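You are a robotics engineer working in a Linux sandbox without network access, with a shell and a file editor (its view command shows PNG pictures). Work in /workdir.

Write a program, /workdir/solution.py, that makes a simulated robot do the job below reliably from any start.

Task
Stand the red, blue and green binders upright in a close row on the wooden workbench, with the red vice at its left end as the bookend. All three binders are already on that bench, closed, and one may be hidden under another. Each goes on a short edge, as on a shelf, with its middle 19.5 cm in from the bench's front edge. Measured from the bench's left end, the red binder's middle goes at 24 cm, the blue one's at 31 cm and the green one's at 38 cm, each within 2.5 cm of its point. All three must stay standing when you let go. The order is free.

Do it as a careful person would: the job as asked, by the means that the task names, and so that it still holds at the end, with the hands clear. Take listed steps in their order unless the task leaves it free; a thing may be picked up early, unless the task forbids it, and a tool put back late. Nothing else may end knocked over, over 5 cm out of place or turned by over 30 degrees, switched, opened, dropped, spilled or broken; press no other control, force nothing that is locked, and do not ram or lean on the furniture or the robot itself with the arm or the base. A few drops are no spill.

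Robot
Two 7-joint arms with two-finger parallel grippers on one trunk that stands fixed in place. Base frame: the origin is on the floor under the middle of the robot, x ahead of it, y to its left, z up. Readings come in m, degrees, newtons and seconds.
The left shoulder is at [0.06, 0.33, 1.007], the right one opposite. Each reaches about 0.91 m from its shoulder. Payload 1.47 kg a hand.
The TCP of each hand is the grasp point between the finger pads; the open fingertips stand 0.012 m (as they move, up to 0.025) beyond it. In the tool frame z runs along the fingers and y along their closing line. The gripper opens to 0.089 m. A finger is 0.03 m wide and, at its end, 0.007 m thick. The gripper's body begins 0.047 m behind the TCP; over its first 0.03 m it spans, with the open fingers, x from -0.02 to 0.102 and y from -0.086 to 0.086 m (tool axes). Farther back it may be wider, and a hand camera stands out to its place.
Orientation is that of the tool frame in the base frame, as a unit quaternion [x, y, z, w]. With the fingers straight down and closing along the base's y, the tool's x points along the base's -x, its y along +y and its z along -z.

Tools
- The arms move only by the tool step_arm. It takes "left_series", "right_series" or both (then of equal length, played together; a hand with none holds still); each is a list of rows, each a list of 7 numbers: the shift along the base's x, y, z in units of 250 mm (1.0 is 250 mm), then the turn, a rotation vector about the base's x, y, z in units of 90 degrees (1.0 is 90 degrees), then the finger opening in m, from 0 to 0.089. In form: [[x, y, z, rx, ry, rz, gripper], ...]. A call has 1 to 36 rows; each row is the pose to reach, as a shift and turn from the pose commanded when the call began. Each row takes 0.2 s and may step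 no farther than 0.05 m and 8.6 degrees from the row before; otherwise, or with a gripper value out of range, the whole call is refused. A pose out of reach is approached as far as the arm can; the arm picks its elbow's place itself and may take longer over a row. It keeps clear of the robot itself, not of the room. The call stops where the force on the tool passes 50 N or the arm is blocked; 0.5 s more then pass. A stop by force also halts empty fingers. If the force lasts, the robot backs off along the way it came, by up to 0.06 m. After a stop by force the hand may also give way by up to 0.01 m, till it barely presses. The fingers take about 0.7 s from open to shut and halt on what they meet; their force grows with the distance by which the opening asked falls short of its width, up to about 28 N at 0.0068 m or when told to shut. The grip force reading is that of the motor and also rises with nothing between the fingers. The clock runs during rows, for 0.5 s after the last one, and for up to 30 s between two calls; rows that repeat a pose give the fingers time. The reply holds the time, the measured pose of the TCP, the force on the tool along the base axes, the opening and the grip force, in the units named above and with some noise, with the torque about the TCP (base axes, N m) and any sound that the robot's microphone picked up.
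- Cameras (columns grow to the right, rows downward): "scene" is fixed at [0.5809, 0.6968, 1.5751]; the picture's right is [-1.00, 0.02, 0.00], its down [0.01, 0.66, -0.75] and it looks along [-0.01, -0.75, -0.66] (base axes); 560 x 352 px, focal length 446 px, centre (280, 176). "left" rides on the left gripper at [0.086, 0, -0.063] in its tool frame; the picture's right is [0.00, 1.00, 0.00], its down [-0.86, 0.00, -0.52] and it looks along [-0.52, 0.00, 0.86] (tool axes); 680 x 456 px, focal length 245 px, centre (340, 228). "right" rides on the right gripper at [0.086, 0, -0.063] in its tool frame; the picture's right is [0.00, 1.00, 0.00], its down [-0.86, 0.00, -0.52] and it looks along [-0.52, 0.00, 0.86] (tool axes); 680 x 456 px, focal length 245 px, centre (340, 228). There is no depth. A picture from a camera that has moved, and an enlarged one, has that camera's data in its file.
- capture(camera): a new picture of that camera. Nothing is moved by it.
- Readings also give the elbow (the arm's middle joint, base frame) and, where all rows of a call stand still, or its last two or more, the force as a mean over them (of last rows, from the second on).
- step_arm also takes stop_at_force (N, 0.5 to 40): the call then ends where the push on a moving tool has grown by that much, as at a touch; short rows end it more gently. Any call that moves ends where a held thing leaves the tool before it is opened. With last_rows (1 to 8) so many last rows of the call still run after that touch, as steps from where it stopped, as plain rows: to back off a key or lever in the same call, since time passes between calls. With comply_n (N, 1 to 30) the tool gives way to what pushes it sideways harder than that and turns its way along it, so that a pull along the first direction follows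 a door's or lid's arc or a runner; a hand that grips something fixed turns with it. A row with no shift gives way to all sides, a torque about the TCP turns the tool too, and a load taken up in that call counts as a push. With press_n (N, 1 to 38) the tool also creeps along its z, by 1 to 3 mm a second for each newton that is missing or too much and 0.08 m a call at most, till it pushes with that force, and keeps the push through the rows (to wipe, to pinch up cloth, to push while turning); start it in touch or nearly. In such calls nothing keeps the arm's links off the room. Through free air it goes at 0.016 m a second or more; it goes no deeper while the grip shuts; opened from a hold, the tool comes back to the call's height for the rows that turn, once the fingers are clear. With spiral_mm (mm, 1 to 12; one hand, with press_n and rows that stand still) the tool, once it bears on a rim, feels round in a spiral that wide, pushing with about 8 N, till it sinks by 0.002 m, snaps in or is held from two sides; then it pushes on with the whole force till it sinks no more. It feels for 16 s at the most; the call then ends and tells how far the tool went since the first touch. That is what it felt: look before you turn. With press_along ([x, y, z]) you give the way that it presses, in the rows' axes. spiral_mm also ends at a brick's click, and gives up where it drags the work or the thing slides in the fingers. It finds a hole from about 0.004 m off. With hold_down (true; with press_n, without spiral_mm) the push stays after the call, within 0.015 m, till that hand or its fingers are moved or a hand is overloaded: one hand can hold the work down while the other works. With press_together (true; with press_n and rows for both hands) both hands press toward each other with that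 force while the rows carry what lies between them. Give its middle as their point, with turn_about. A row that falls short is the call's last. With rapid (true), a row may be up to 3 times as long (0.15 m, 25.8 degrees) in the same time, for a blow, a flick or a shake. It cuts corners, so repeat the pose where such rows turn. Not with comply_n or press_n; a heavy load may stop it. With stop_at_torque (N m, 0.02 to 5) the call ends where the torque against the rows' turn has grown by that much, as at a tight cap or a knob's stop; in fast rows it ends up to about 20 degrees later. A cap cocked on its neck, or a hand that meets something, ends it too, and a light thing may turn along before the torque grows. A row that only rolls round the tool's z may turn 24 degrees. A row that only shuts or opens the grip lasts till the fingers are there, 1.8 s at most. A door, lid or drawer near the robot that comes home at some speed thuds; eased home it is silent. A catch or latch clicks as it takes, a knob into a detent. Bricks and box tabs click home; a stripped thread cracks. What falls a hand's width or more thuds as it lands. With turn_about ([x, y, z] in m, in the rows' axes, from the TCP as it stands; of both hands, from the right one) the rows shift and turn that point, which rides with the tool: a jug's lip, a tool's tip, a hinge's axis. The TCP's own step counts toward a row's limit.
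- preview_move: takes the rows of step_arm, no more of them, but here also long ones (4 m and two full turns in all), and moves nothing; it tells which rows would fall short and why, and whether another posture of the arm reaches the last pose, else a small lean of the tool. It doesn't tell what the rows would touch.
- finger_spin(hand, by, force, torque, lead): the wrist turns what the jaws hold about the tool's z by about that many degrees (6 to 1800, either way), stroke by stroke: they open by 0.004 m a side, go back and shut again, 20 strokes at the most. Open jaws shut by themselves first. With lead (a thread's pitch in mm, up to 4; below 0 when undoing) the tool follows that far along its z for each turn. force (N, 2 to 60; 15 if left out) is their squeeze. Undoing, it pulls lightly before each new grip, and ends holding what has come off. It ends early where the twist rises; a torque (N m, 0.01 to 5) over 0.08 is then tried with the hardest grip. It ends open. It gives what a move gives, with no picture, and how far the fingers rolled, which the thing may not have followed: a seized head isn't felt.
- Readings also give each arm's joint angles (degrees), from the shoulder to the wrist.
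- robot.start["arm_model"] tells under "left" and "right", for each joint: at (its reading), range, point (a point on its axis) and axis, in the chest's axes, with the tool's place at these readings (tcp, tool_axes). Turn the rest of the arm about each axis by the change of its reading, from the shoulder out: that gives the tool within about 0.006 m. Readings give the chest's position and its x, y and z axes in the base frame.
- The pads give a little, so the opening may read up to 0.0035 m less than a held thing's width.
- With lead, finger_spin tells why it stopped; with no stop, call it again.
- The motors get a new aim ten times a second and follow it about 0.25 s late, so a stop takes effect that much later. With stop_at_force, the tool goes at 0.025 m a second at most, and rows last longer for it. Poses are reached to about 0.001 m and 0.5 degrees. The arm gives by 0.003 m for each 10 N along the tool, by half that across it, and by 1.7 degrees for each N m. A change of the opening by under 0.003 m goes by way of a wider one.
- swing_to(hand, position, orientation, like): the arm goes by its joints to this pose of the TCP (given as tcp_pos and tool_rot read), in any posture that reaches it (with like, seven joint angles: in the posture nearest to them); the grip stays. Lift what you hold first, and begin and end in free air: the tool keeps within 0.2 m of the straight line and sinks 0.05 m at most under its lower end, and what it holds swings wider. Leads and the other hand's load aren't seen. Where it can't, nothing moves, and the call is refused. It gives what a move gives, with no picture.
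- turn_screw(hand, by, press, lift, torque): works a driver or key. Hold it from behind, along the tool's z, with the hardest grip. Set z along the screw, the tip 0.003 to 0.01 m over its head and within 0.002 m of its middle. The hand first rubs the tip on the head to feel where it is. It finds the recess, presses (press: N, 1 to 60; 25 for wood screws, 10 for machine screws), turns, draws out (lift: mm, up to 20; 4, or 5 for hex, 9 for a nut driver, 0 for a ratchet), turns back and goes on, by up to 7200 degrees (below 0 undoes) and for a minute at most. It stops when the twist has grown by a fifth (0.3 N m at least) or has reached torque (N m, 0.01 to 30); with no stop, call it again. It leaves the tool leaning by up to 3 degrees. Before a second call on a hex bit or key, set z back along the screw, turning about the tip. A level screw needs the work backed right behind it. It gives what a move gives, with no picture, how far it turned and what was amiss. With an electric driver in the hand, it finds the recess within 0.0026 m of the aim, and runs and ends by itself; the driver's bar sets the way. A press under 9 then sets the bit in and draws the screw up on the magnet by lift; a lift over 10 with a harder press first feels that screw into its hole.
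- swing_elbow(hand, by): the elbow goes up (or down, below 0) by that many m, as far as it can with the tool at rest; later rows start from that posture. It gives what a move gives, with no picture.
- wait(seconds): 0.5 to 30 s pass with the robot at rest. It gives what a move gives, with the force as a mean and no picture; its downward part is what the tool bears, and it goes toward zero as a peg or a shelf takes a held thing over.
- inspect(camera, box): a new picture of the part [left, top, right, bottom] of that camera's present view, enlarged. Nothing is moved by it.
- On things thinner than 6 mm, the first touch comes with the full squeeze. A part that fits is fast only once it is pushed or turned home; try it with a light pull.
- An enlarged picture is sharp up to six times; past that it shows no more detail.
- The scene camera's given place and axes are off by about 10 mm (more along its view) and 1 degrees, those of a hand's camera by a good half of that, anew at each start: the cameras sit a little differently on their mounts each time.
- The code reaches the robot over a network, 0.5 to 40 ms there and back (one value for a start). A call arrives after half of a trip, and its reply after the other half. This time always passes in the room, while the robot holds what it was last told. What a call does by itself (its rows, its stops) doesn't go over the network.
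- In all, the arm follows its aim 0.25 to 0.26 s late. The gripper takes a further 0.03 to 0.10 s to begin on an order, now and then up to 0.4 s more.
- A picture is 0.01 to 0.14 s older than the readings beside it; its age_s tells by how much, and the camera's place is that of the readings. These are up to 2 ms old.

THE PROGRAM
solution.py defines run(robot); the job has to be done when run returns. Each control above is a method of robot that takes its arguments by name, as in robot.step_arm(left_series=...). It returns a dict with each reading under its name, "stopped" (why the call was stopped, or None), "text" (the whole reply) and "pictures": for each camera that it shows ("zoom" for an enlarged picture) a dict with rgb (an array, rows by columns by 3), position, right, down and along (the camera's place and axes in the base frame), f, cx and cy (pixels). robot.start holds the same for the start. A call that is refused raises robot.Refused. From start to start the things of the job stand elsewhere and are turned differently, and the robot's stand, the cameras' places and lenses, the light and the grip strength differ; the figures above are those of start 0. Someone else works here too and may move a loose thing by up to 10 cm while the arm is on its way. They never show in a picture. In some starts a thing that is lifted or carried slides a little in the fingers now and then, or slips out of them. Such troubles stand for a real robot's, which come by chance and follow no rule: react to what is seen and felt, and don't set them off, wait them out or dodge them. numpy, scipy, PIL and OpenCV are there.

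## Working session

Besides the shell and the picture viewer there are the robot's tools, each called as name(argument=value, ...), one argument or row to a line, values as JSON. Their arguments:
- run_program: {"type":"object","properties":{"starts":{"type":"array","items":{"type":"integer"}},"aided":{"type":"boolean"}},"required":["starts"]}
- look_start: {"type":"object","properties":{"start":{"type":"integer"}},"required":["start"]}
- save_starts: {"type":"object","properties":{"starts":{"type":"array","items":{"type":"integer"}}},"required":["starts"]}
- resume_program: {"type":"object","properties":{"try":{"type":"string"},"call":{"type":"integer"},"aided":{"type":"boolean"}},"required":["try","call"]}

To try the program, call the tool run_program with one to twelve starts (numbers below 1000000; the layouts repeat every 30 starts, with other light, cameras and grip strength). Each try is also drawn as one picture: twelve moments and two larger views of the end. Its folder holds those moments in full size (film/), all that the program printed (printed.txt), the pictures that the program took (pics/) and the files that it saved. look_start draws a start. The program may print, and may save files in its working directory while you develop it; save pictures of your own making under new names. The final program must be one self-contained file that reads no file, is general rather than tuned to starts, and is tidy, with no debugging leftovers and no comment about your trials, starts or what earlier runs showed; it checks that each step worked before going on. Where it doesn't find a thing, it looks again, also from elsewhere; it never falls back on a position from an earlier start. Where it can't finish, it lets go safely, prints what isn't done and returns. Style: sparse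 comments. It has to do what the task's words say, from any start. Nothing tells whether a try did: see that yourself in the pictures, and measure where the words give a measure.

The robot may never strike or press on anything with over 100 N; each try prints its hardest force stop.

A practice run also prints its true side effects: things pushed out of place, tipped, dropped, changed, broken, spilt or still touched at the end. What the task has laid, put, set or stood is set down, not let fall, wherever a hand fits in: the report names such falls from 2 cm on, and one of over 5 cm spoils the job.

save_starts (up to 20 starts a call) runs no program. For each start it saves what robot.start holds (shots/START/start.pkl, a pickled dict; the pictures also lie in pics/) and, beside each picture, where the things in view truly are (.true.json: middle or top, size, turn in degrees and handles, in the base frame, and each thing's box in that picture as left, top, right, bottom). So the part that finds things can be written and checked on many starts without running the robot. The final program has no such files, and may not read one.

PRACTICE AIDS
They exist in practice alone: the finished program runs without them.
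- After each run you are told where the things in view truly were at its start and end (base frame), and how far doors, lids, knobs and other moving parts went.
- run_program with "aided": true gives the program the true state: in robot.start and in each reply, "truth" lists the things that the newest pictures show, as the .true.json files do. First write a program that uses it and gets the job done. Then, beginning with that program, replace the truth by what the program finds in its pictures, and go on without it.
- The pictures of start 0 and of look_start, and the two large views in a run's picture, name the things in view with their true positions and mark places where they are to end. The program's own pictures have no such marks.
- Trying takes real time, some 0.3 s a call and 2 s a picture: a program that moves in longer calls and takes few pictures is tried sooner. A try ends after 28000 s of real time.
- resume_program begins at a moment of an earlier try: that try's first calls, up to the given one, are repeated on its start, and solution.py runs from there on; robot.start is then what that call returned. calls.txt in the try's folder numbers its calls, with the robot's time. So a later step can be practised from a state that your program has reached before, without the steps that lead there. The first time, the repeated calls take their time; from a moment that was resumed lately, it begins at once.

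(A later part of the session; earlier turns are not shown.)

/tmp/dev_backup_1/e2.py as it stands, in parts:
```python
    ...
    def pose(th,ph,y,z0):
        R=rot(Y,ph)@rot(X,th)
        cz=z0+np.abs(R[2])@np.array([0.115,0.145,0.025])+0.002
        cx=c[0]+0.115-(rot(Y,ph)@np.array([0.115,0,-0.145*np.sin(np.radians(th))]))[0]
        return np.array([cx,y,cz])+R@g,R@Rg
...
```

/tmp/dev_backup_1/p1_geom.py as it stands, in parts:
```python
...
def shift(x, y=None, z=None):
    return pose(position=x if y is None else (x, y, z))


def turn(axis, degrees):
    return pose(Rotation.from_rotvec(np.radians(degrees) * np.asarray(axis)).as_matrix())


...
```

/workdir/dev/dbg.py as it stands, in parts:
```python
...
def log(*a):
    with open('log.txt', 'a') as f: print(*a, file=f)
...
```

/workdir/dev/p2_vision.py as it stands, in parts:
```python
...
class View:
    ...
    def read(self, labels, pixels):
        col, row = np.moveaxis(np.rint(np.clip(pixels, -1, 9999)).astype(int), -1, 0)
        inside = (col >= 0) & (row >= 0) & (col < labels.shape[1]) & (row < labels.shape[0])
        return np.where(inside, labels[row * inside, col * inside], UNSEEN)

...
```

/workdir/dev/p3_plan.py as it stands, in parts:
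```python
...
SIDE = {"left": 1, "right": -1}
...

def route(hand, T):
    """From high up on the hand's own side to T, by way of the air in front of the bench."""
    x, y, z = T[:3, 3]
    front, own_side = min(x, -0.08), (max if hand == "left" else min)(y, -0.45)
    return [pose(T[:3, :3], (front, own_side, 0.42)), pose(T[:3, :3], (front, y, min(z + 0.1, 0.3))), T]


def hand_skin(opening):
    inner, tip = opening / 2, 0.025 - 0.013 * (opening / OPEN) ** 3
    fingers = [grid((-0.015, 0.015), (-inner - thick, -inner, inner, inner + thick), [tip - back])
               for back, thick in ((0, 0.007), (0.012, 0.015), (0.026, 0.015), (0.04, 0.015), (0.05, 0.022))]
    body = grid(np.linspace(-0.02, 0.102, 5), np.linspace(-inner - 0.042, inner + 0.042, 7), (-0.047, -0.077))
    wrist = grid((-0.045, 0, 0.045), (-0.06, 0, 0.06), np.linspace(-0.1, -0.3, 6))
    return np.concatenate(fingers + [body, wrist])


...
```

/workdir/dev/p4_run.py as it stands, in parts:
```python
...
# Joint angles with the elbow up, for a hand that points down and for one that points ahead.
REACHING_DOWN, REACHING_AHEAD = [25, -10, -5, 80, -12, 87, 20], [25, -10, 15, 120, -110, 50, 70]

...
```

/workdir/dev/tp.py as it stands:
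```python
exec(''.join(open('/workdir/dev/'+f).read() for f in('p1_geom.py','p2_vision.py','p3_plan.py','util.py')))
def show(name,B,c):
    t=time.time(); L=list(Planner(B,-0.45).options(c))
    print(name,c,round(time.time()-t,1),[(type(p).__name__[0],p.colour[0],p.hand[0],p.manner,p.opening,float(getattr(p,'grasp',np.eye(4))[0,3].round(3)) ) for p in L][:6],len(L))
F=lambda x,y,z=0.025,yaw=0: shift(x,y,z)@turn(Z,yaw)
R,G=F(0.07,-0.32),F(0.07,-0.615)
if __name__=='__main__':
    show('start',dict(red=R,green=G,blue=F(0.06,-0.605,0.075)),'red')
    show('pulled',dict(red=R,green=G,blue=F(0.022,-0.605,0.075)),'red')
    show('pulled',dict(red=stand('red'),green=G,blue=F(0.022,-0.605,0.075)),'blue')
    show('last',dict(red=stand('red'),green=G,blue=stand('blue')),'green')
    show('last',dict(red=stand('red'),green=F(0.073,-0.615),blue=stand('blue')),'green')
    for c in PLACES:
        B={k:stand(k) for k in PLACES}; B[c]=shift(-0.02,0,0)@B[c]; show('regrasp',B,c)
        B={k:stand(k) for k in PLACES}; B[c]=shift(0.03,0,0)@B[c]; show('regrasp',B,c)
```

View /workdir/runs/017_start201/film.png

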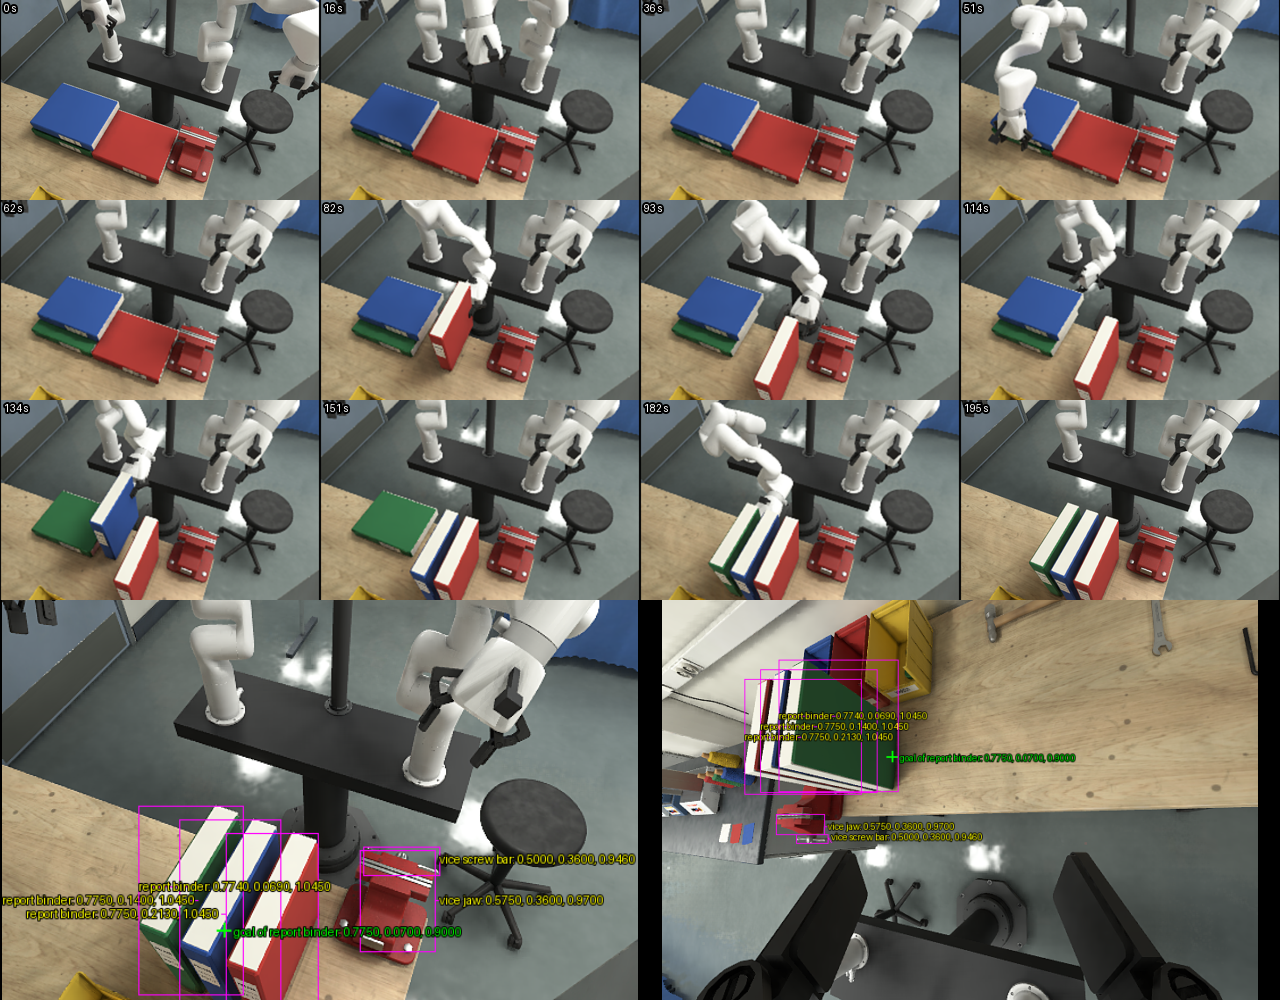

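```bash
cd /workdir; for r in runs/017_*; do echo "== $r"; grep -B2 -A1 "^PLAN ('Carry" $r/log.txt | grep  "swing\|step_\|PLAN" | sed "s/  */ /g; s/\[ /[/g; s/F \[.*\] w [0-9.]*//; s/np.float64.*//; s/^[0-9]* //; s/'//g" | cut -c1-80 | paste - - -; grep "would fall" $r/log.txt | cut -c25-150; done
```

```text
== runs/017_start142
swing r 63.9 [-88 -450 420] [0 0 -90]  q [27 -11 44 111 93 -69 -166] 	PLAN (Carry, red, right, (0, 0), 0.089, 	step_ r 67.7 [-89 -318 26] [0 0 -90]  q [87 51 -8 111 84 -81 -108] 
swing r 103.0 [-135 -533 420] [0 0 -90]  q [76 -25 5 126 90 -80 -169] 	PLAN (Carry, blue, right, (0.07, 0), 0.089, 	step_ r 106.3 [-136 -535 74] [0 0 -90]  q [74 25 4 165 79 -94 -80] 
swing l 219.6 [-93 -450 420] [-16 0 -90]  q [118 -3 -37 105 82 -67 14] 	PLAN (Carry, green, left, (0, -15), 0.089, 	step_ l 223.6 [-94 -600 25] [-15 0 -90]  q [106 63 -32 96 87 -59 70] 
s right hand would fall short: row 3 (row 3: the arm would meet the robot's body; short by 0.078 m and 0.0 degrees; another po
 left hand would fall short: row 8, 9, 10, 11, 12, 13, 14, 15, 16 (row 8: joint 7 at its end (1 is at the shoulder); short by 
s right hand would fall short: row 3 (row 3: the arm would meet the robot's body; short by 0.075 m and 0.0 degrees; another po
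 left hand would fall short: row 8, 9, 10, 11, 12, 13, 14, 15, 16 (row 8: joint 7 at its end (1 is at the shoulder); short by 
es right hand would fall short: row 3, 4 (row 3: the arm would meet the robot's body; short by 0.09 m and 0.0 degrees; another
es right hand would fall short: row 2, 3, 4, 5, 6, 7, 8 (row 2: the arm would meet the robot's body; short by 0.193 m and 0.0 
es right hand would fall short: row 1, 2, 3, 4, 5, 6, 7, 8, 9, 12, 15 (row 1: the arm would meet the robot's body; short by 0.
s left hand would fall short: row 8, 9, 10, 11, 12, 13, 14, 15, 16 (row 8: joint 7 at its end (1 is at the shoulder); short by
== runs/017_start157
swing r 65.4 [-87 -449 420] [0 0 -90]  q [65 -13 1 111 -94 66 9] 	PLAN (Carry, red, right, (0, 0), 0.089, 	step_ r 69.2 [-86 -320 24] [0 0 -90]  q [70 36 4 106 -105 82 54] 
swing r 110.9 [-135 -516 420] [-16 0 -90]  q [65 -16 9 114 -87 89 8] 	PLAN (Carry, blue, right, (0.07, -15), 0.089, 	step_ r 114.2 [-135 -515 76] [-16 0 -90]  q [67 10 9 137 -89 93 57] 
swing r 158.1 [-86 -614 420] [0 0 -90]  q [78 -16 -11 119 82 -69 -166] 	PLAN (Carry, green, right, (0, 0), 0.089, 	step_ r 161.6 [-87 -616 25] [0 0 -90]  q [77 41 -18 152 61 -85 -74] 
s right hand would fall short: row 12, 13, 17, 18, 19 (row 12: the arm is stretched; short by 0.07 m and 0.0 degrees; another 
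== runs/017_start169
swing r 98.2 [-86 -450 420] [0 0 -90]  q [35 -17 15 114 -92 50 10] 	PLAN (Carry, red, right, (0, 0), 0.089, 	step_ r 101.9 [-89 -317 23] [0 0 -90]  q [46 35 24 113 -117 87 54] 
swing r 142.6 [-136 -514 420] [-16 0 -90]  q [61 -22 2 119 -90 80 8] 	PLAN (Carry, blue, right, (0.07, -15), 0.089, 	step_ r 146.0 [-134 -512 75] [-16 0 -90]  q [57 6 8 142 -98 86 59] 
swing r 188.7 [-86 -614 420] [0 0 -90]  q [-37 -46 37 113 -145 -15 82] 	PLAN (Carry, green, right, (0, 0), 0.089, 	step_ r 192.3 [-87 -614 28] [0 0 -90]  q [-50 -35 94 157 -132 51 100] 
s right hand would fall short: row 16 (row 16: the arm would meet the robot's body; short by 0.088 m and 0.0 degrees; another 
== runs/017_start184
swing r 43.0 [-86 -450 420] [0 0 -90]  q [26 -6 40 108 88 -65 -166] 	PLAN (Carry, red, right, (0, 0), 0.089, 	step_ r 46.8 [-87 -321 24] [0 0 -90]  q [75 52 -3 108 75 -82 -109] 
swing r 110.4 [-138 -539 420] [0 0 -90]  q [78 -24 -4 126 85 -74 -168] 	PLAN (Carry, blue, right, (0.07, 0), 0.089, 	step_ r 113.8 [-136 -540 74] [0 0 -90]  q [74 26 -8 164 65 -90 -80] 
swing r 159.1 [-87 -616 420] [0 0 -90]  q [-23 -51 23 122 -153 -16 82] 	PLAN (Carry, green, right, (0, 0), 0.089, 	step_ r 163.2 [-87 -615 24] [0 0 -90]  q [-4 -14 45 173 -138 70 86] 
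== runs/017_start201
swing r 66.3 [-87 -450 420] [0 0 -90]  q [34 -18 16 114 -92 49 10] 	PLAN (Carry, red, right, (0, 0), 0.089, 	step_ r 70.0 [-86 -322 24] [0 0 -90]  q [45 34 24 114 -118 86 54] 
swing r 110.5 [-139 -523 420] [-15 0 -90]  q [61 -25 1 122 -91 77 7] 	PLAN (Carry, blue, right, (0.07, -15), 0.089, 	step_ r 113.9 [-138 -524 73] [-14 0 -90]  q [59 4 5 146 -100 85 60] 
swing r 157.1 [-87 -616 420] [0 0 -90]  q [-37 -47 35 115 -137 -15 73] 	PLAN (Carry, green, right, (0, 0), 0.089, 	step_ r 160.8 [-87 -617 26] [0 0 -90]  q [-55 -10 95 160 -137 69 85] 
s right hand would fall short: row 12, 13, 17 (row 12: the arm is stretched; short by 0.064 m and 0.0 degrees; another posture
== runs/017_start216
swing r 42.9 [-87 -450 420] [0 0 -90]  q [63 -22 -1 119 -94 63 8] 	PLAN (Carry, red, right, (0, 0), 0.089, 	step_ r 46.6 [-85 -323 26] [0 0 -90]  q [67 30 5 118 -107 82 58] 
swing r 111.2 [-135 -521 420] [-15 0 -90]  q [64 -27 6 124 -88 84 7] 	PLAN (Carry, blue, right, (0.07, -15), 0.089, 	step_ r 114.5 [-134 -520 75] [-16 0 -90]  q [61 2 12 148 -91 90 60] 
swing r 158.9 [-86 -616 419] [0 0 -90]  q [-32 -54 31 119 -142 -20 79] 	PLAN (Carry, green, right, (0, 0), 0.089, 	step_ r 162.4 [-88 -617 25] [0 0 -90]  q [-34 -48 90 163 -123 41 104] 
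s right hand would fall short: row 12 (row 12: the arm is stretched; short by 0.022 m and 0.0 degrees; another posture of the 
== runs/017_start233
== runs/017_start248
swing r 67.4 [-86 -449 420] [0 0 -90]  q [34 -18 15 115 -92 48 10] 	PLAN (Carry, red, right, (0, 0), 0.089, 	step_ r 71.1 [-85 -320 25] [0 0 -90]  q [45 34 24 115 -118 86 54] 
swing r 112.7 [-134 -521 420] [-15 0 -90]  q [61 -24 1 122 -92 76 7] 	PLAN (Carry, blue, right, (0.07, -15), 0.089, 	step_ r 116.0 [-133 -522 74] [-15 0 -90]  q [59 4 5 146 -101 84 60] 
swing r 159.3 [-86 -616 419] [0 0 -90]  q [-35 -45 34 115 -140 -14 74] 	PLAN (Carry, green, right, (0, 0), 0.089, 	step_ r 162.9 [-87 -614 26] [0 0 -90]  q [-59 -6 98 160 -139 72 82] 
s right hand would fall short: row 16 (row 16: the arm would meet the robot's body; short by 0.078 m and 0.0 degrees; another 
```

```bash
cd /workdir; python3 - <<'E'
def rep(a,b):
    global s
    assert s.count(a)==1,(a,s.count(a)); s=s.replace(a,b)
def between(a,b,new):
    global s
    i=s.index(a); j=s.index(b,i); s=s[:i]+new+s[j:]
p='dev/p3_plan.py'; s=open(p).read()
between("def route(hand, T):","def hand_skin(",'''def route(hand, T):
    """From high up between the posts, where the wrist is well bent, to T by way of the air in front of the bench."""
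    x, y, z = T[:3, 3]
    front, attitude = min(x, -0.08), pose(T[:3, :3])
    return [shift(front, -0.45 - 0.05 * SIDE[hand], 0.42) @ turn(Z, 15 * SIDE[hand]) @ attitude,
            shift(front, y, min(z + 0.1, 0.3)) @ attitude, T]


''')
open(p,'w').write(s)
p='dev/p4_run.py'; s=open(p).read()
rep("[25, -10, 15, 120, -110, 50, 70]","[35, -15, 15, 115, -95, 65, 50]")
open(p,'w').write(s)
E
cat > dev/post.sh <<'E'
for r in "$@"; do echo "== $r"; grep -B2 -A1 "^PLAN ('Carry" $r/log.txt | grep  "swing\|step_\|PLAN" | sed "s/  */ /g; s/\[ /[/g; s/F \[.*\] w [0-9.]*//; s/np.float64.*//; s/^[0-9]* //; s/'//g; s/.*  q/q/" | cut -c1-80 | paste - - -; grep "would fall\|REFUSED\|out of reach" $r/log.txt | cut -c25-150; done
E
python3 dev/tp.py | cut -c1-150; dev/build.sh dbg.py
```

```text
start red 1.3 [('C', 'r', 'r', (0, 0), 0.089, -0.097), ('C', 'r', 'r', (0, -15), 0.089, -0.1), ('C', 'r', 'l', (0, 0), 0.089, -0.097), ('C', 'r', 'l',
pulled red 1.6 [('C', 'r', 'r', (0, 0), 0.089, -0.097), ('C', 'r', 'r', (0, -15), 0.089, -0.1), ('C', 'r', 'l', (0, 0), 0.089, -0.097), ('C', 'r', 'l'
pulled blue 1.1 [('C', 'b', 'r', (0.07, 0), 0.089, -0.094), ('C', 'b', 'r', (0.07, -15), 0.089, -0.097), ('C', 'b', 'l', (0.07, 0), 0.089, -0.094), ('
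last green 1.7 [('C', 'g', 'r', (0, 0), 0.089, -0.097), ('C', 'g', 'r', (0, -15), 0.089, -0.1), ('C', 'g', 'r', (0.07, -15), 0.089, -0.1), ('C', 'g', 
last green 1.4 [('C', 'g', 'r', (0, 0), 0.089, -0.1), ('C', 'g', 'r', (0, -15), 0.089, -0.103), ('C', 'g', 'r', (0.07, -15), 0.089, -0.103), ('C', 'g'
regrasp red 2.4 [('C', 'r', 'r', (0, -15), 0.089, -0.127), ('C', 'r', 'r', (0.07, -15), 0.089, -0.127), ('C', 'r', 'l', (0, -15), 0.089, -0.127), ('C'
regrasp red 0.4 [] 0
regrasp blue 0.8 [('C', 'b', 'r', (0, 0), 0.089, -0.127), ('C', 'b', 'r', (0, -15), 0.089, -0.127), ('C', 'b', 'r', (0.07, -15), 0.089, -0.127), ('C',
regrasp blue 0.2 [] 0
regrasp green 1.8 [('C', 'g', 'r', (0, 0), 0.089, -0.127), ('C', 'g', 'r', (0, -15), 0.089, -0.127), ('C', 'g', 'r', (0.07, -15), 0.089, -0.127), ('C'
regrasp green 0.5 [] 0
1116 solution.py
```

run_program(
  starts=[22,1,233,13,3,7,1025,8,0],
  aided=true,
)

```text
start 22: the program ran to its end; ended at 203 s after 100 calls; force stops 0; side effects: none; picture: runs/021_start22/film.png
truly, at the start (base frame, m): report binder middle [0.55, 0.08, 0.925], turned 26.0 degrees; fitting bench top top [0.805, -0.35, 0.9], turned -90.0 degrees; report binder middle [0.54, -0.205, 0.975], turned 50.0 degrees; report binder middle [0.55, -0.215, 0.925], turned 20.0 degrees; vice screw bar middle [0.4, 0.31, 0.946], turned to -0.0 degrees (shut 0.0, open 200.0); vice jaw middle [0.474, 0.31, 0.97], slid to -0.0 (shut 0.0, open 0.08)
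truly, at the end (base frame, m): report binder middle [0.675, 0.159, 1.045], turned 89.0 degrees; fitting bench top top [0.805, -0.35, 0.9], turned -90.0 degrees; report binder middle [0.674, 0.092, 1.045], turned 90.0 degrees; report binder middle [0.672, 0.019, 1.045], turned 90.0 degrees; vice jaw middle [0.474, 0.31, 0.97], slid to -0.0 (shut 0.0, open 0.08); vice screw bar middle [0.4, 0.31, 0.946], turned to -0.0 degrees (shut 0.0, open 200.0)
truly, parts that move: vice screw bar turns from 0 (shut) to 200 (open) degrees: -0 at the start, -0 to -0 on the way, -0 at the end; vice jaw slides from 0 (shut) to 80 (open) mm: -0 at the start, -0 to -0 on the way, -0 at the end
All three binders stand in their places.

start 1: the program ran to its end; ended at 244 s after 125 calls; force stops 0; side effects: none; picture: runs/021_start1/film.png
truly, at the start (base frame, m): report binder middle [0.55, 0.13, 0.925], turned 26.0 degrees; fitting bench top top [0.805, -0.3, 0.9], turned -90.0 degrees; report binder middle [0.54, -0.155, 0.975], turned 50.0 degrees; report binder middle [0.55, -0.165, 0.925], turned 20.0 degrees; vice screw bar middle [0.4, 0.36, 0.946], turned to -0.0 degrees (shut 0.0, open 200.0); vice jaw middle [0.474, 0.36, 0.97], slid to -0.0 (shut 0.0, open 0.08)
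truly, at the end (base frame, m): report binder middle [0.674, 0.209, 1.045], turned 89.0 degrees; fitting bench top top [0.805, -0.3, 0.9], turned -90.0 degrees; report binder middle [0.675, 0.138, 1.045], turned 90.0 degrees; report binder middle [0.675, 0.069, 1.045], turned 89.0 degrees; vice jaw middle [0.474, 0.36, 0.97], slid to -0.0 (shut 0.0, open 0.08); vice screw bar middle [0.4, 0.36, 0.946], turned to -0.0 degrees (shut 0.0, open 200.0)
truly, parts that move: vice screw bar turns from 0 (shut) to 200 (open) degrees: -0 at the start, -0 to -0 on the way, -0 at the end; vice jaw slides from 0 (shut) to 80 (open) mm: -0 at the start, -0 to -0 on the way, -0 at the end
Trouble with the blue binder: it has shifted in the fingers
All three binders stand in their places.

start 233: the program ran to its end; ended at 221 s after 110 calls; force stops 0; side effects: none; picture: runs/021_start233/film.png
truly, at the start (base frame, m): report binder middle [0.55, 0.18, 0.925], turned 26.0 degrees; report binder middle [0.54, -0.105, 0.975], turned 50.0 degrees; report binder middle [0.55, -0.115, 0.925], turned 20.0 degrees; vice screw bar middle [0.4, 0.41, 0.946], turned to -0.0 degrees (shut 0.0, open 200.0); vice jaw middle [0.475, 0.41, 0.97], slid to -0.0 (shut 0.0, open 0.08)
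truly, at the end (base frame, m): report binder middle [0.673, 0.26, 1.045], turned 90.0 degrees; fitting bench top top [0.805, -0.25, 0.9], turned -90.0 degrees; report binder middle [0.672, 0.192, 1.045], turned 90.0 degrees; report binder middle [0.674, 0.12, 1.045], turned 90.0 degrees; vice jaw middle [0.475, 0.41, 0.97], slid to -0.0 (shut 0.0, open 0.08); vice screw bar middle [0.4, 0.41, 0.946], turned to -0.0 degrees (shut 0.0, open 200.0)
truly, parts that move: vice screw bar turns from 0 (shut) to 200 (open) degrees: -0 at the start, -0 to -0 on the way, -0 at the end; vice jaw slides from 0 (shut) to 80 (open) mm: -0 at the start, -0 to -0 on the way, -0 at the end
All three binders stand in their places.

start 13: the program ran to its end; ended at 204 s after 97 calls; force stops 0; side effects: none; picture: runs/021_start13/film.png
truly, at the start (base frame, m): report binder middle [0.6, 0.08, 0.925], turned 26.0 degrees; fitting bench top top [0.855, -0.35, 0.9], turned -90.0 degrees; report binder middle [0.59, -0.205, 0.975], turned 50.0 degrees; report binder middle [0.6, -0.215, 0.925], turned 20.0 degrees; vice screw bar middle [0.45, 0.31, 0.946], turned to -0.0 degrees (shut 0.0, open 200.0); vice jaw middle [0.524, 0.31, 0.97], slid to -0.0 (shut 0.0, open 0.08)
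truly, at the end (base frame, m): report binder middle [0.725, 0.156, 1.045], turned 89.0 degrees; fitting bench top top [0.855, -0.35, 0.9], turned -90.0 degrees; report binder middle [0.723, 0.085, 1.045], turned 89.0 degrees; report binder middle [0.723, 0.015, 1.045], turned 90.0 degrees; vice jaw middle [0.524, 0.31, 0.97], slid to -0.0 (shut 0.0, open 0.08); vice screw bar middle [0.45, 0.31, 0.946], turned to -0.0 degrees (shut 0.0, open 200.0)
truly, parts that move: vice screw bar turns from 0 (shut) to 200 (open) degrees: -0 at the start, -0 to -0 on the way, -0 at the end; vice jaw slides from 0 (shut) to 80 (open) mm: -0 at the start, -0 to -0 on the way, -0 at the end
All three binders stand in their places.

start 3: the program ran to its end; ended at 221 s after 106 calls; force stops 0; side effects: none; picture: runs/021_start3/film.png
truly, at the start (base frame, m): report binder middle [0.6, 0.13, 0.925], turned 26.0 degrees; fitting bench top top [0.855, -0.3, 0.9], turned -90.0 degrees; report binder middle [0.59, -0.155, 0.975], turned 50.0 degrees; report binder middle [0.6, -0.165, 0.925], turned 20.0 degrees; vice screw bar middle [0.45, 0.36, 0.946], turned to -0.0 degrees (shut 0.0, open 200.0); vice jaw middle [0.525, 0.36, 0.97], slid to -0.0 (shut 0.0, open 0.08)
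truly, at the end (base frame, m): report binder middle [0.724, 0.207, 1.045], turned 90.0 degrees; fitting bench top top [0.855, -0.3, 0.9], turned -90.0 degrees; report binder middle [0.724, 0.139, 1.045], turned 90.0 degrees; report binder middle [0.723, 0.068, 1.045], turned 90.0 degrees; vice jaw middle [0.525, 0.36, 0.97], slid to -0.0 (shut 0.0, open 0.08); vice screw bar middle [0.45, 0.36, 0.946], turned to -0.0 degrees (shut 0.0, open 200.0)
truly, parts that move: vice screw bar turns from 0 (shut) to 200 (open) degrees: -0 at the start, -0 to -0 on the way, -0 at the end; vice jaw slides from 0 (shut) to 80 (open) mm: -0 at the start, -0 to -0 on the way, -0 at the end
All three binders stand in their places.

start 7: the program ran to its end; ended at 224 s after 111 calls; force stops 0; side effects: none; picture: runs/021_start7/film.png
truly, at the start (base frame, m): report binder middle [0.6, 0.18, 0.925], turned 26.0 degrees; fitting bench top top [0.855, -0.25, 0.9], turned -90.0 degrees; report binder middle [0.59, -0.105, 0.975], turned 50.0 degrees; report binder middle [0.6, -0.115, 0.925], turned 20.0 degrees; vice screw bar middle [0.45, 0.41, 0.946], turned to -0.0 degrees (shut 0.0, open 200.0); vice jaw middle [0.524, 0.41, 0.97], slid to -0.0 (shut 0.0, open 0.08)
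truly, at the end (base frame, m): report binder middle [0.726, 0.259, 1.045], turned 90.0 degrees; fitting bench top top [0.855, -0.25, 0.9], turned -90.0 degrees; report binder middle [0.727, 0.19, 1.045], turned 90.0 degrees; report binder middle [0.724, 0.119, 1.045], turned 90.0 degrees; vice jaw middle [0.524, 0.41, 0.97], slid to -0.0 (shut 0.0, open 0.08); vice screw bar middle [0.45, 0.41, 0.946], turned to -0.0 degrees (shut 0.0, open 200.0)
truly, parts that move: vice screw bar turns from 0 (shut) to 200 (open) degrees: -0 at the start, -0 to -0 on the way, -0 at the end; vice jaw slides from 0 (shut) to 80 (open) mm: -0 at the start, -0 to -0 on the way, -0 at the end
All three binders stand in their places.

start 1025: the program ran to its end; ended at 228 s after 109 calls; force stops 0; side effects: none; picture: runs/021_start1025/film.png
truly, at the start (base frame, m): report binder middle [0.65, 0.08, 0.925], turned 26.0 degrees; fitting bench top top [0.905, -0.35, 0.9], turned -90.0 degrees; report binder middle [0.64, -0.205, 0.975], turned 50.0 degrees; report binder middle [0.65, -0.215, 0.925], turned 20.0 degrees; vice screw bar middle [0.5, 0.31, 0.946], turned to -0.0 degrees (shut 0.0, open 200.0); vice jaw middle [0.574, 0.31, 0.97], slid to -0.0 (shut 0.0, open 0.08)
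truly, at the end (base frame, m): report binder middle [0.775, 0.161, 1.045], turned 89.0 degrees; fitting bench top top [0.905, -0.35, 0.9], turned -90.0 degrees; report binder middle [0.803, 0.091, 1.045], turned 91.0 degrees; report binder middle [0.769, 0.026, 1.045], turned 90.0 degrees; vice jaw middle [0.574, 0.31, 0.97], slid to -0.0 (shut 0.0, open 0.08); vice screw bar middle [0.5, 0.31, 0.946], turned to -0.0 degrees (shut 0.0, open 200.0)
truly, parts that move: vice screw bar turns from 0 (shut) to 200 (open) degrees: -0 at the start, -0 to -0 on the way, -0 at the end; vice jaw slides from 0 (shut) to 80 (open) mm: -0 at the start, -0 to -0 on the way, -0 at the end
Not done: the blue binder is not seen standing in its place.

start 8: the program ran to its end; ended at 224 s after 114 calls; force stops 0; side effects: none; picture: runs/021_start8/film.png
truly, at the start (base frame, m): report binder middle [0.65, 0.13, 0.925], turned 26.0 degrees; fitting bench top top [0.905, -0.3, 0.9], turned -90.0 degrees; report binder middle [0.64, -0.155, 0.975], turned 50.0 degrees; report binder middle [0.65, -0.165, 0.925], turned 20.0 degrees; vice screw bar middle [0.5, 0.36, 0.946], turned to -0.0 degrees (shut 0.0, open 200.0); vice jaw middle [0.575, 0.36, 0.97], slid to -0.0 (shut 0.0, open 0.08)
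truly, at the end (base frame, m): report binder middle [0.775, 0.21, 1.045], turned 90.0 degrees; fitting bench top top [0.905, -0.3, 0.9], turned -90.0 degrees; report binder middle [0.773, 0.141, 1.045], turned 89.0 degrees; report binder middle [0.775, 0.069, 1.045], turned 90.0 degrees; vice jaw middle [0.575, 0.36, 0.97], slid to -0.0 (shut 0.0, open 0.08); vice screw bar middle [0.5, 0.36, 0.946], turned to -0.0 degrees (shut 0.0, open 200.0)
truly, parts that move: vice screw bar turns from 0 (shut) to 200 (open) degrees: -0 at the start, -0 to -0 on the way, -0 at the end; vice jaw slides from 0 (shut) to 80 (open) mm: -0 at the start, -0 to -0 on the way, -0 at the end
All three binders stand in their places.

start 0: the program ran to its end; ended at 166 s after 86 calls; force stops 0; side effects: none; picture: runs/021_start0/film.png
truly, at the start (base frame, m): report binder middle [0.65, 0.18, 0.925], turned 26.0 degrees; fitting bench top top [0.905, -0.25, 0.9], turned -90.0 degrees; report binder middle [0.64, -0.105, 0.975], turned 50.0 degrees; report binder middle [0.65, -0.115, 0.925], turned 20.0 degrees; vice screw bar middle [0.5, 0.41, 0.946], turned to -0.0 degrees (shut 0.0, open 200.0); vice jaw middle [0.574, 0.41, 0.97], slid to -0.0 (shut 0.0, open 0.08)
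truly, at the end (base frame, m): report binder middle [0.65, 0.18, 0.925], turned 26.0 degrees; fitting bench top top [0.905, -0.25, 0.9], turned -90.0 degrees; report binder middle [0.64, -0.105, 0.975], turned 50.0 degrees; report binder middle [0.65, -0.115, 0.925], turned 20.0 degrees; vice jaw middle [0.574, 0.41, 0.97], slid to -0.0 (shut 0.0, open 0.08); vice screw bar middle [0.5, 0.41, 0.946], turned to -0.0 degrees (shut 0.0, open 200.0)
truly, parts that move: vice screw bar turns from 0 (shut) to 200 (open) degrees: -0 at the start, -0 to -0 on the way, -0 at the end; vice jaw slides from 0 (shut) to 80 (open) mm: -0 at the start, -0 to -0 on the way, -0 at the end
Not done: the red binder is not seen standing in its place.
Not done: the blue binder is not seen standing in its place.
Not done: the green binder is not seen standing in its place.
```

```bash
cd /workdir; sh dev/post.sh runs/021_* | cut -c1-190 | uniq | awk '/^==/{n=0} {if(n++<9)print}'
```

```text
== runs/021_start0
ound no way there; nothing moved
-487  423] [-3 62 11] F [0.6, -0.7, 0.6] w 0.0889 q [ 47  30   6  21 -27 110  52]  ['right hand out of reach, approached as fa
s right hand would fall short: row 1, 2, 11 (row 1: the arm is stretched; short by 0.086 m and 6.0 degrees; no clear posture r
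ound no way there; nothing moved
-473  422] [11 64 -4] F [-0.2, 0.3, 0.0] w 0.0888 q [ 39  28  21  23 -37 115  51]  ['left hand out of reach, approached as far
 left hand would fall short: row 1, 3, 4, 5, 6, 7, 8, 9, 10, 11 (row 1: the arm is stretched; short by 0.026 m and 2.0 degrees
ound no way there; nothing moved
-451  421] [-9 55  5] F [0.3, -0.3, 0.1] w 0.0889 q [ 50  33  18  21 -46 108  56]  ['right hand out of reach, approached as fa
== runs/021_start1
q [72 -5 6 103 -89 94 8] 	PLAN (Carry, red, right, (0, 0), 0.089, 	q [76 28 2 120 -100 85 59] 
q [75 -6 10 104 -88 101 8] 	PLAN (Carry, blue, right, (0.07, 0), 0.089, 	q [75 -14 6 165 -97 84 62] 
q [67 -6 13 104 -88 95 98] 	PLAN (Carry, blue, right, (0, 0), 0.089, 	q [68 -2 10 139 -98 82 138] 
q [74 -4 4 102 -89 94 8] 	PLAN (Carry, green, right, (0, 0), 0.089, 	q [72 -10 -13 174 -121 84 75] 
ound no way there; nothing moved
-409  422] [-12  65   3] F [-0.4, -0.8, 0.2] w 0.0888 q [ 52  29  36  20 -53 124  64]  ['right hand out of reach, approached a
s right hand would fall short: row 1, 11 (row 1: the arm is stretched; short by 0.008 m and 1.0 degrees; no clear posture reac
ound no way there; nothing moved
== runs/021_start1025
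q [58 -7 3 105 -92 76 8] 	PLAN (Carry, red, right, (0, 0), 0.089, 	q [63 26 0 123 -113 77 62] 
q [62 -11 5 109 -90 82 8] 	PLAN (Carry, blue, right, (0.07, 0), 0.089, 	q [57 -15 -8 165 -127 73 66] 
q [60 -7 1 105 -92 77 9] 	PLAN (Carry, green, right, (0, 0), 0.089, 	q [51 -4 -23 166 -151 75 80] 
ound no way there; nothing moved
 -420  419] [-11  64   3] F [-0.6, -0.2, 0.5] w 0.089 q [ 42  29  13  22 -32 114  50]  ['right hand out of reach, approached a
s right hand would fall short: row 1, 11 (row 1: the arm is stretched; short by 0.02 m and 1.0 degrees; no clear posture reach
ound no way there; nothing moved
 -412  423] [  2  62 -12] F [0.0, 0.2, 0.4] w 0.0888 q [ 41  31  26  20 -42 112  54]  ['left hand out of reach, approached as 
== runs/021_start13
q [64 -12 4 110 -90 83 8] 	PLAN (Carry, red, right, (0, 0), 0.089, 	q [66 24 5 127 -108 82 62] 
q [66 -15 9 113 -88 90 8] 	PLAN (Carry, blue, right, (0.07, 0), 0.089, 	q [64 -21 -1 171 -114 77 63] 
q [64 -12 4 110 -90 83 8] 	PLAN (Carry, green, right, (0, 0), 0.089, 	q [58 -12 -22 174 -143 79 76] 
== runs/021_start22
q [66 -14 9 112 -88 90 8] 	PLAN (Carry, red, right, (0, 0), 0.089, 	q [68 23 9 130 -103 88 62] 
q [68 -16 14 113 -85 96 8] 	PLAN (Carry, blue, right, (0.07, 0), 0.089, 	q [70 -25 8 174 -99 81 60] 
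q [65 -1 13 99 -87 108 8] 	PLAN (Carry, green, right, (0, -15), 0.089, 	q [59 -5 5 168 -100 87 74] 
s right hand would fall short: row 3 (row 3: the arm would meet the robot's body; short by 0.061 m and 0.0 degrees; another po
== runs/021_start233
q [62 6 20 92 -91 97 7] 	PLAN (Carry, red, right, (0, 0), 0.089, 	q [64 36 18 109 -105 92 53] 
q [67 4 21 93 -90 103 7] 	PLAN (Carry, blue, right, (0.07, 0), 0.089, 	q [70 -5 13 156 -97 86 62] 
q [65 6 16 92 -91 96 7] 	PLAN (Carry, green, right, (0, 0), 0.089, 	q [64 -2 3 165 -112 84 74] 
ound no way there; nothing moved
-444  421] [-8 64  6] F [0.2, 0.6, 0.1] w 0.0889 q [ 55  30  30  19 -51 122  64]  ['right hand out of reach, approached as far
s right hand would fall short: row 1, 11 (row 1: the arm is stretched; short by 0.043 m and 3.0 degrees; no clear posture reac
 left hand would fall short: row 3 (row 3: the arm is stretched; short by 0.024 m and 0.0 degrees; another posture of the arm 
ound no way there; nothing moved
== runs/021_start3
q [63 -2 8 100 -90 86 8] 	PLAN (Carry, red, right, (0, 0), 0.089, 	q [67 30 5 118 -107 82 58] 
q [66 -5 12 103 -88 93 8] 	PLAN (Carry, blue, right, (0.07, 0), 0.089, 	q [64 -12 4 163 -109 79 63] 
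q [63 -2 8 100 -90 86 8] 	PLAN (Carry, green, right, (0, 0), 0.089, 	q [57 -5 -10 168 -132 80 78] 
ound no way there; nothing moved
-427  420] [-11  64   4] F [0.1, 0.0, -0.3] w 0.0888 q [ 47  28  25  23 -43 118  58]  ['right hand out of reach, approached as
s right hand would fall short: row 1, 11 (row 1: the arm is stretched; short by 0.026 m and 2.0 degrees; no clear posture reac
ound no way there; nothing moved
-471  419] [10 64 -4] F [-1.0, -0.4, -0.7] w 0.0888 q [ 47  30  27  20 -45 119  58]  ['left hand out of reach, approached as f
== runs/021_start7
q [62 8 12 89 -92 90 6] 	PLAN (Carry, red, right, (0, 0), 0.089, 	q [70 36 5 107 -105 82 54] 
q [65 6 16 91 -91 96 7] 	PLAN (Carry, blue, right, (0.07, 0), 0.089, 	q [63 -2 8 152 -106 81 62] 
q [64 8 11 89 -92 90 7] 	PLAN (Carry, green, right, (0, 0), 0.089, 	q [59 1 -4 161 -124 80 75] 
ound no way there; nothing moved
-464  424] [-6 63  9] F [0.0, -0.6, 0.2] w 0.0888 q [ 50  30  21  18 -42 117  58]  ['right hand out of reach, approached as fa
s right hand would fall short: row 1, 2, 11 (row 1: the arm is stretched; short by 0.063 m and 4.0 degrees; no clear posture r
 left hand would fall short: row 3, 4, 5, 8, 9 (row 3: the arm is stretched; short by 0.092 m and 0.0 degrees; another posture
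ound no way there; nothing moved
== runs/021_start8
q [64 2 1 96 -91 80 8] 	PLAN (Carry, red, right, (0, 0), 0.089, 	q [68 32 -2 113 -110 76 58] 
q [63 -3 8 101 -90 85 8] 	PLAN (Carry, blue, right, (0.07, 0), 0.089, 	q [60 -8 -3 159 -121 74 65] 
q [59 2 5 96 -91 80 8] 	PLAN (Carry, green, right, (0, 0), 0.089, 	q [48 1 -9 161 -140 76 78] 
ound no way there; nothing moved
-456  422] [-7 63  8] F [-0.4, 0.3, -0.4] w 0.0888 q [ 44  27   8  24 -28 111  51]  ['right hand out of reach, approached as f
s right hand would fall short: row 1, 11 (row 1: the arm is stretched; short by 0.055 m and 4.0 degrees; no clear posture reac
ound no way there; nothing moved
-445  421] [ 7 63 -8] F [0.1, -0.1, -0.1] w 0.0889 q [ 42  28  15  24 -33 111  52]  ['left hand out of reach, approached as fa
```

```bash
cd /workdir; sed -n '/PLAN (.Carry., .green/,$p' runs/021_start1025/log.txt | sed 's/np.float64//; s/  */ /g; s/\[ /[/g' | cut -c1-170; echo; sed -n '/PLAN (.Carry., .blue/,/PLAN (.Carry., .green/p' runs/021_start1/log.txt | sed 's/np.float64//; s/  */ /g; s/\[ /[/g' | cut -c1-170 | head -24
```

```text
PLAN ('Carry', 'green', 'right', (0, 0), 0.089, (-0.097)) 0.4
88 step_ r 189.3 [-86 -615 25] [0 0 -90] F [0.6, 0.1, -0.6] w 0.0888 q [51 -4 -23 166 -151 75 80] 
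REFRESH 1 0.5 red [195 -239 145] [-1 0 90] err [0 0 0] | blue? [194 -311 145] [0 0 90] err [-1 1 0] | green [72 -619 25] [0 0 0] err [2 -4 0]
90 step_ r 193.7 [-26 -613 26] [0 0 -90] F [-0.4, 0.5, 0.3] w 0.0888 q [48 5 -25 155 -155 70 83] 
91 step_ r 195.2 [-27 -614 25] [0 0 -90] F [0.2, -0.2, -0.3] w 0.0499 q [48 6 -25 155 -155 71 84] 
TRACK green exp [70 -614 25] [0 0 0] got [71 -616 25] [0 0 0] ('err [1 -1 0]', (0.93)) 0.1
93 step_ r 201.3 [-26 -615 150] [0 0 0] F [0.2, -2.6, 3.2] w 0.0499 q [56 -22 -36 153 -152 54 149] 
TRACK green exp [71 -616 151] [0 0 90] got [70 -616 145] [0 0 90] ('err [1 1 0]', (0.93)) 0.1
95 step_ r 205.7 [-27 -382 150] [0 0 0] F [0.1, -4.2, 6.4] w 0.0499 q [70 8 -20 126 -118 61 142] 
TRACK green exp [70 -382 150] [0 0 90] got [70 -382 147] [0 0 90] ('err [1 2 2]', (0.82)) 0.1
97 step_ r 208.6 [93 -374 150] [1 0 0] F [-9.4, -0.8, 11.0] w 0.0499 q [61 24 -26 105 -124 46 147] 
TRACK green exp [190 -372 150] [1 0 90] got [190 -372 147] [1 -1 90] ('err [1 2 2]', (0.93)) 0.1
99 step_ r 209.9 [93 -374 150] [1 0 0] F [-2.8, -2.8, 0.5] w 0.0499 q [61 24 -25 105 -124 46 147] stopped in row 3 (right hand): the force on the tool changed by as muc 
100 step_ r 212.0 [93 -374 150] [1 0 0] F [0.1, -0.3, 0.4] w 0.0575 q [61 24 -25 105 -124 46 146] 
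101 step_ r 213.6 [33 -374 148] [1 0 0] F [-0.7, -0.5, 0.2] w 0.0575 q [66 16 -23 116 -123 53 145] 
102 step_ r 216.7 [-80 -398 420] [-14 0 0] F [-0.5, 0.3, -0.3] w 0.0575 q [72 -7 -11 106 -94 75 99] 
103 swing r 219.5 [-77 -837 437] [28 44 37] F [0.3, 0.8, 0.1] w 0.0575 q [23 -23 -37 90 16 74 -6] 
104 step_ r 221.0 [-77 -836 437] [28 44 37] F [1.0, 0.2, -0.8] w 0.0889 q [23 -23 -37 90 16 74 -6] 
REFRESH 2 2.5 red [195 -239 145] [-1 0 90] err [0 0 0] | blue? [194 -311 145] [0 0 90] err [-29 -2 0] | green [188 -373 145] [0 0 90] err [-1 1 0]
107 step_ l 226.3 [-14 -223 396] [-11 43 -16] F [-0.4, 0.4, -0.1] w 0.0888 q [24 -17 -4 102 -10 48 28] 
109 step_ l 228.2 [-78 -64 438] [-27 44 -36] F [-0.8, 0.4, 0.2] w 0.0888 q [28 -28 -26 98 8 66 8] 
REFRESH 3 0.7 red [194 -238 145] [-1 0 90] err [-1 1 0] | blue [222 -308 145] [1 0 90] err [-1 1 0] | green [188 -373 145] [0 0 90] err [-1 1 0]
PLAN None 0.1

PLAN ('Carry', 'blue', 'right', (0.07, 0), 0.089, (-0.094)) 0.1
63 step_ r 136.8 [-137 -535 75] [0 0 -90] F [0.4, -0.2, 0.9] w 0.0888 q [75 -14 6 165 -97 84 62] 
REFRESH 1 0.2 red [195 -242 145] [0 0 90] err [1 0 0] | blue [16 -605 75] [0 0 0] err [0 0 0] | green [70 -615 25] [0 0 0] err [0 0 0]
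65 step_ r 140.2 [-78 -535 75] [0 0 -90] F [0.2, 0.2, 0.1] w 0.0888 q [67 -11 -1 162 -111 79 63] 
66 step_ r 141.7 [-78 -535 75] [0 0 -90] F [1.2, -3.0, 6.0] w 0.05 q [67 -11 -1 162 -111 79 63] 
TRACK blue exp [16 -606 75] [0 0 0] got [16 -605 75] [0 0 0] ('err [0 0 0]', (0.93)) 0.1
68 step_ r 147.8 [32 -608 339] [-2 24 -2] F [-1.2, -4.1, 3.1] w 0.0546 q [73 -39 -28 128 -80 55 74] 
TRACK blue exp [90 -613 237] [-2 24 88] got [90 -613 226] [-2 18 88] ('err [-1 12 2]', (0.93)) 0.1
70 step_ r 149.6 [44 -603 346] [2 32 2] F [0.9, -0.4, -4.1] w 0.0526 q [77 -37 -33 121 -69 56 66] 
71 step_ r 154.3 [78 -401 301] [0 31 1] F [0.6, 0.1, -7.5] w 0.0501 q [82 1 -35 100 -57 48 76] 
TRACK blue exp [121 -400 182] [0 25 91] got [128 -400 180] [0 24 91] ('err [1 2 1]', (0.92)) 0.1
73 step_ r 155.8 [74 -399 304] [0 32 0] F [0.0, 0.0, -7.5] w 0.0501 q [82 2 -34 98 -54 49 73] 
74 step_ r 158.8 [-44 -400 238] [0 7 0] F [0.2, 0.8, -4.3] w 0.0501 q [92 -11 -23 129 -98 70 119] 
TRACK blue exp [51 -399 149] [0 -1 90] got [49 -399 148] [0 0 90] ('err [0 2 2]', (0.92)) 0.1
76 step_ r 160.4 [-44 -400 238] [0 7 0] F [-0.7, 0.0, -3.3] w 0.0501 q [92 -11 -23 129 -98 70 119] stopped in row 4 (right hand): the force on the tool changed by as muc 
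77 step_ r 161.7 [-44 -400 238] [0 8 0] F [-0.3, -0.6, -0.2] w 0.0578 q [92 -10 -23 129 -97 70 119] 
78 step_ r 163.4 [-103 -400 246] [0 8 0] F [-0.3, -1.1, -0.8] w 0.0578 q [94 -14 -16 132 -92 79 117] 
79 step_ r 165.6 [-104 -400 420] [-15 7 0] F [-0.2, -0.7, -1.1] w 0.0578 q [91 -5 -10 99 -83 96 95] 
80 swing r 168.6 [-77 -837 437] [27 45 36] F [-0.2, 0.3, 0.1] w 0.0578 q [3 -39 -17 104 18 78 -3] 
81 step_ r 170.2 [-77 -837 437] [27 45 36] F [0.1, -0.3, -0.7] w 0.0888 q [3 -39 -17 104 18 78 -3] 
REFRESH 2 0.5 red [194 -241 145] [-1 0 90] err [0 1 0] | blue [49 -400 145] [0 0 90] err [0 0 0] | green [70 -614 25] [0 0 0] err [0 1 0]
84 swing r 174.3 [-106 -400 420] [-15 0 0] F [-0.1, -0.5, -0.6] w 0.0888 q [67 -6 13 104 -88 95 98] 
85 preview right_series every row is in reach
PLAN ('Carry', 'blue', 'right', (0, 0), 0.089, (-0.094)) 0.0
```

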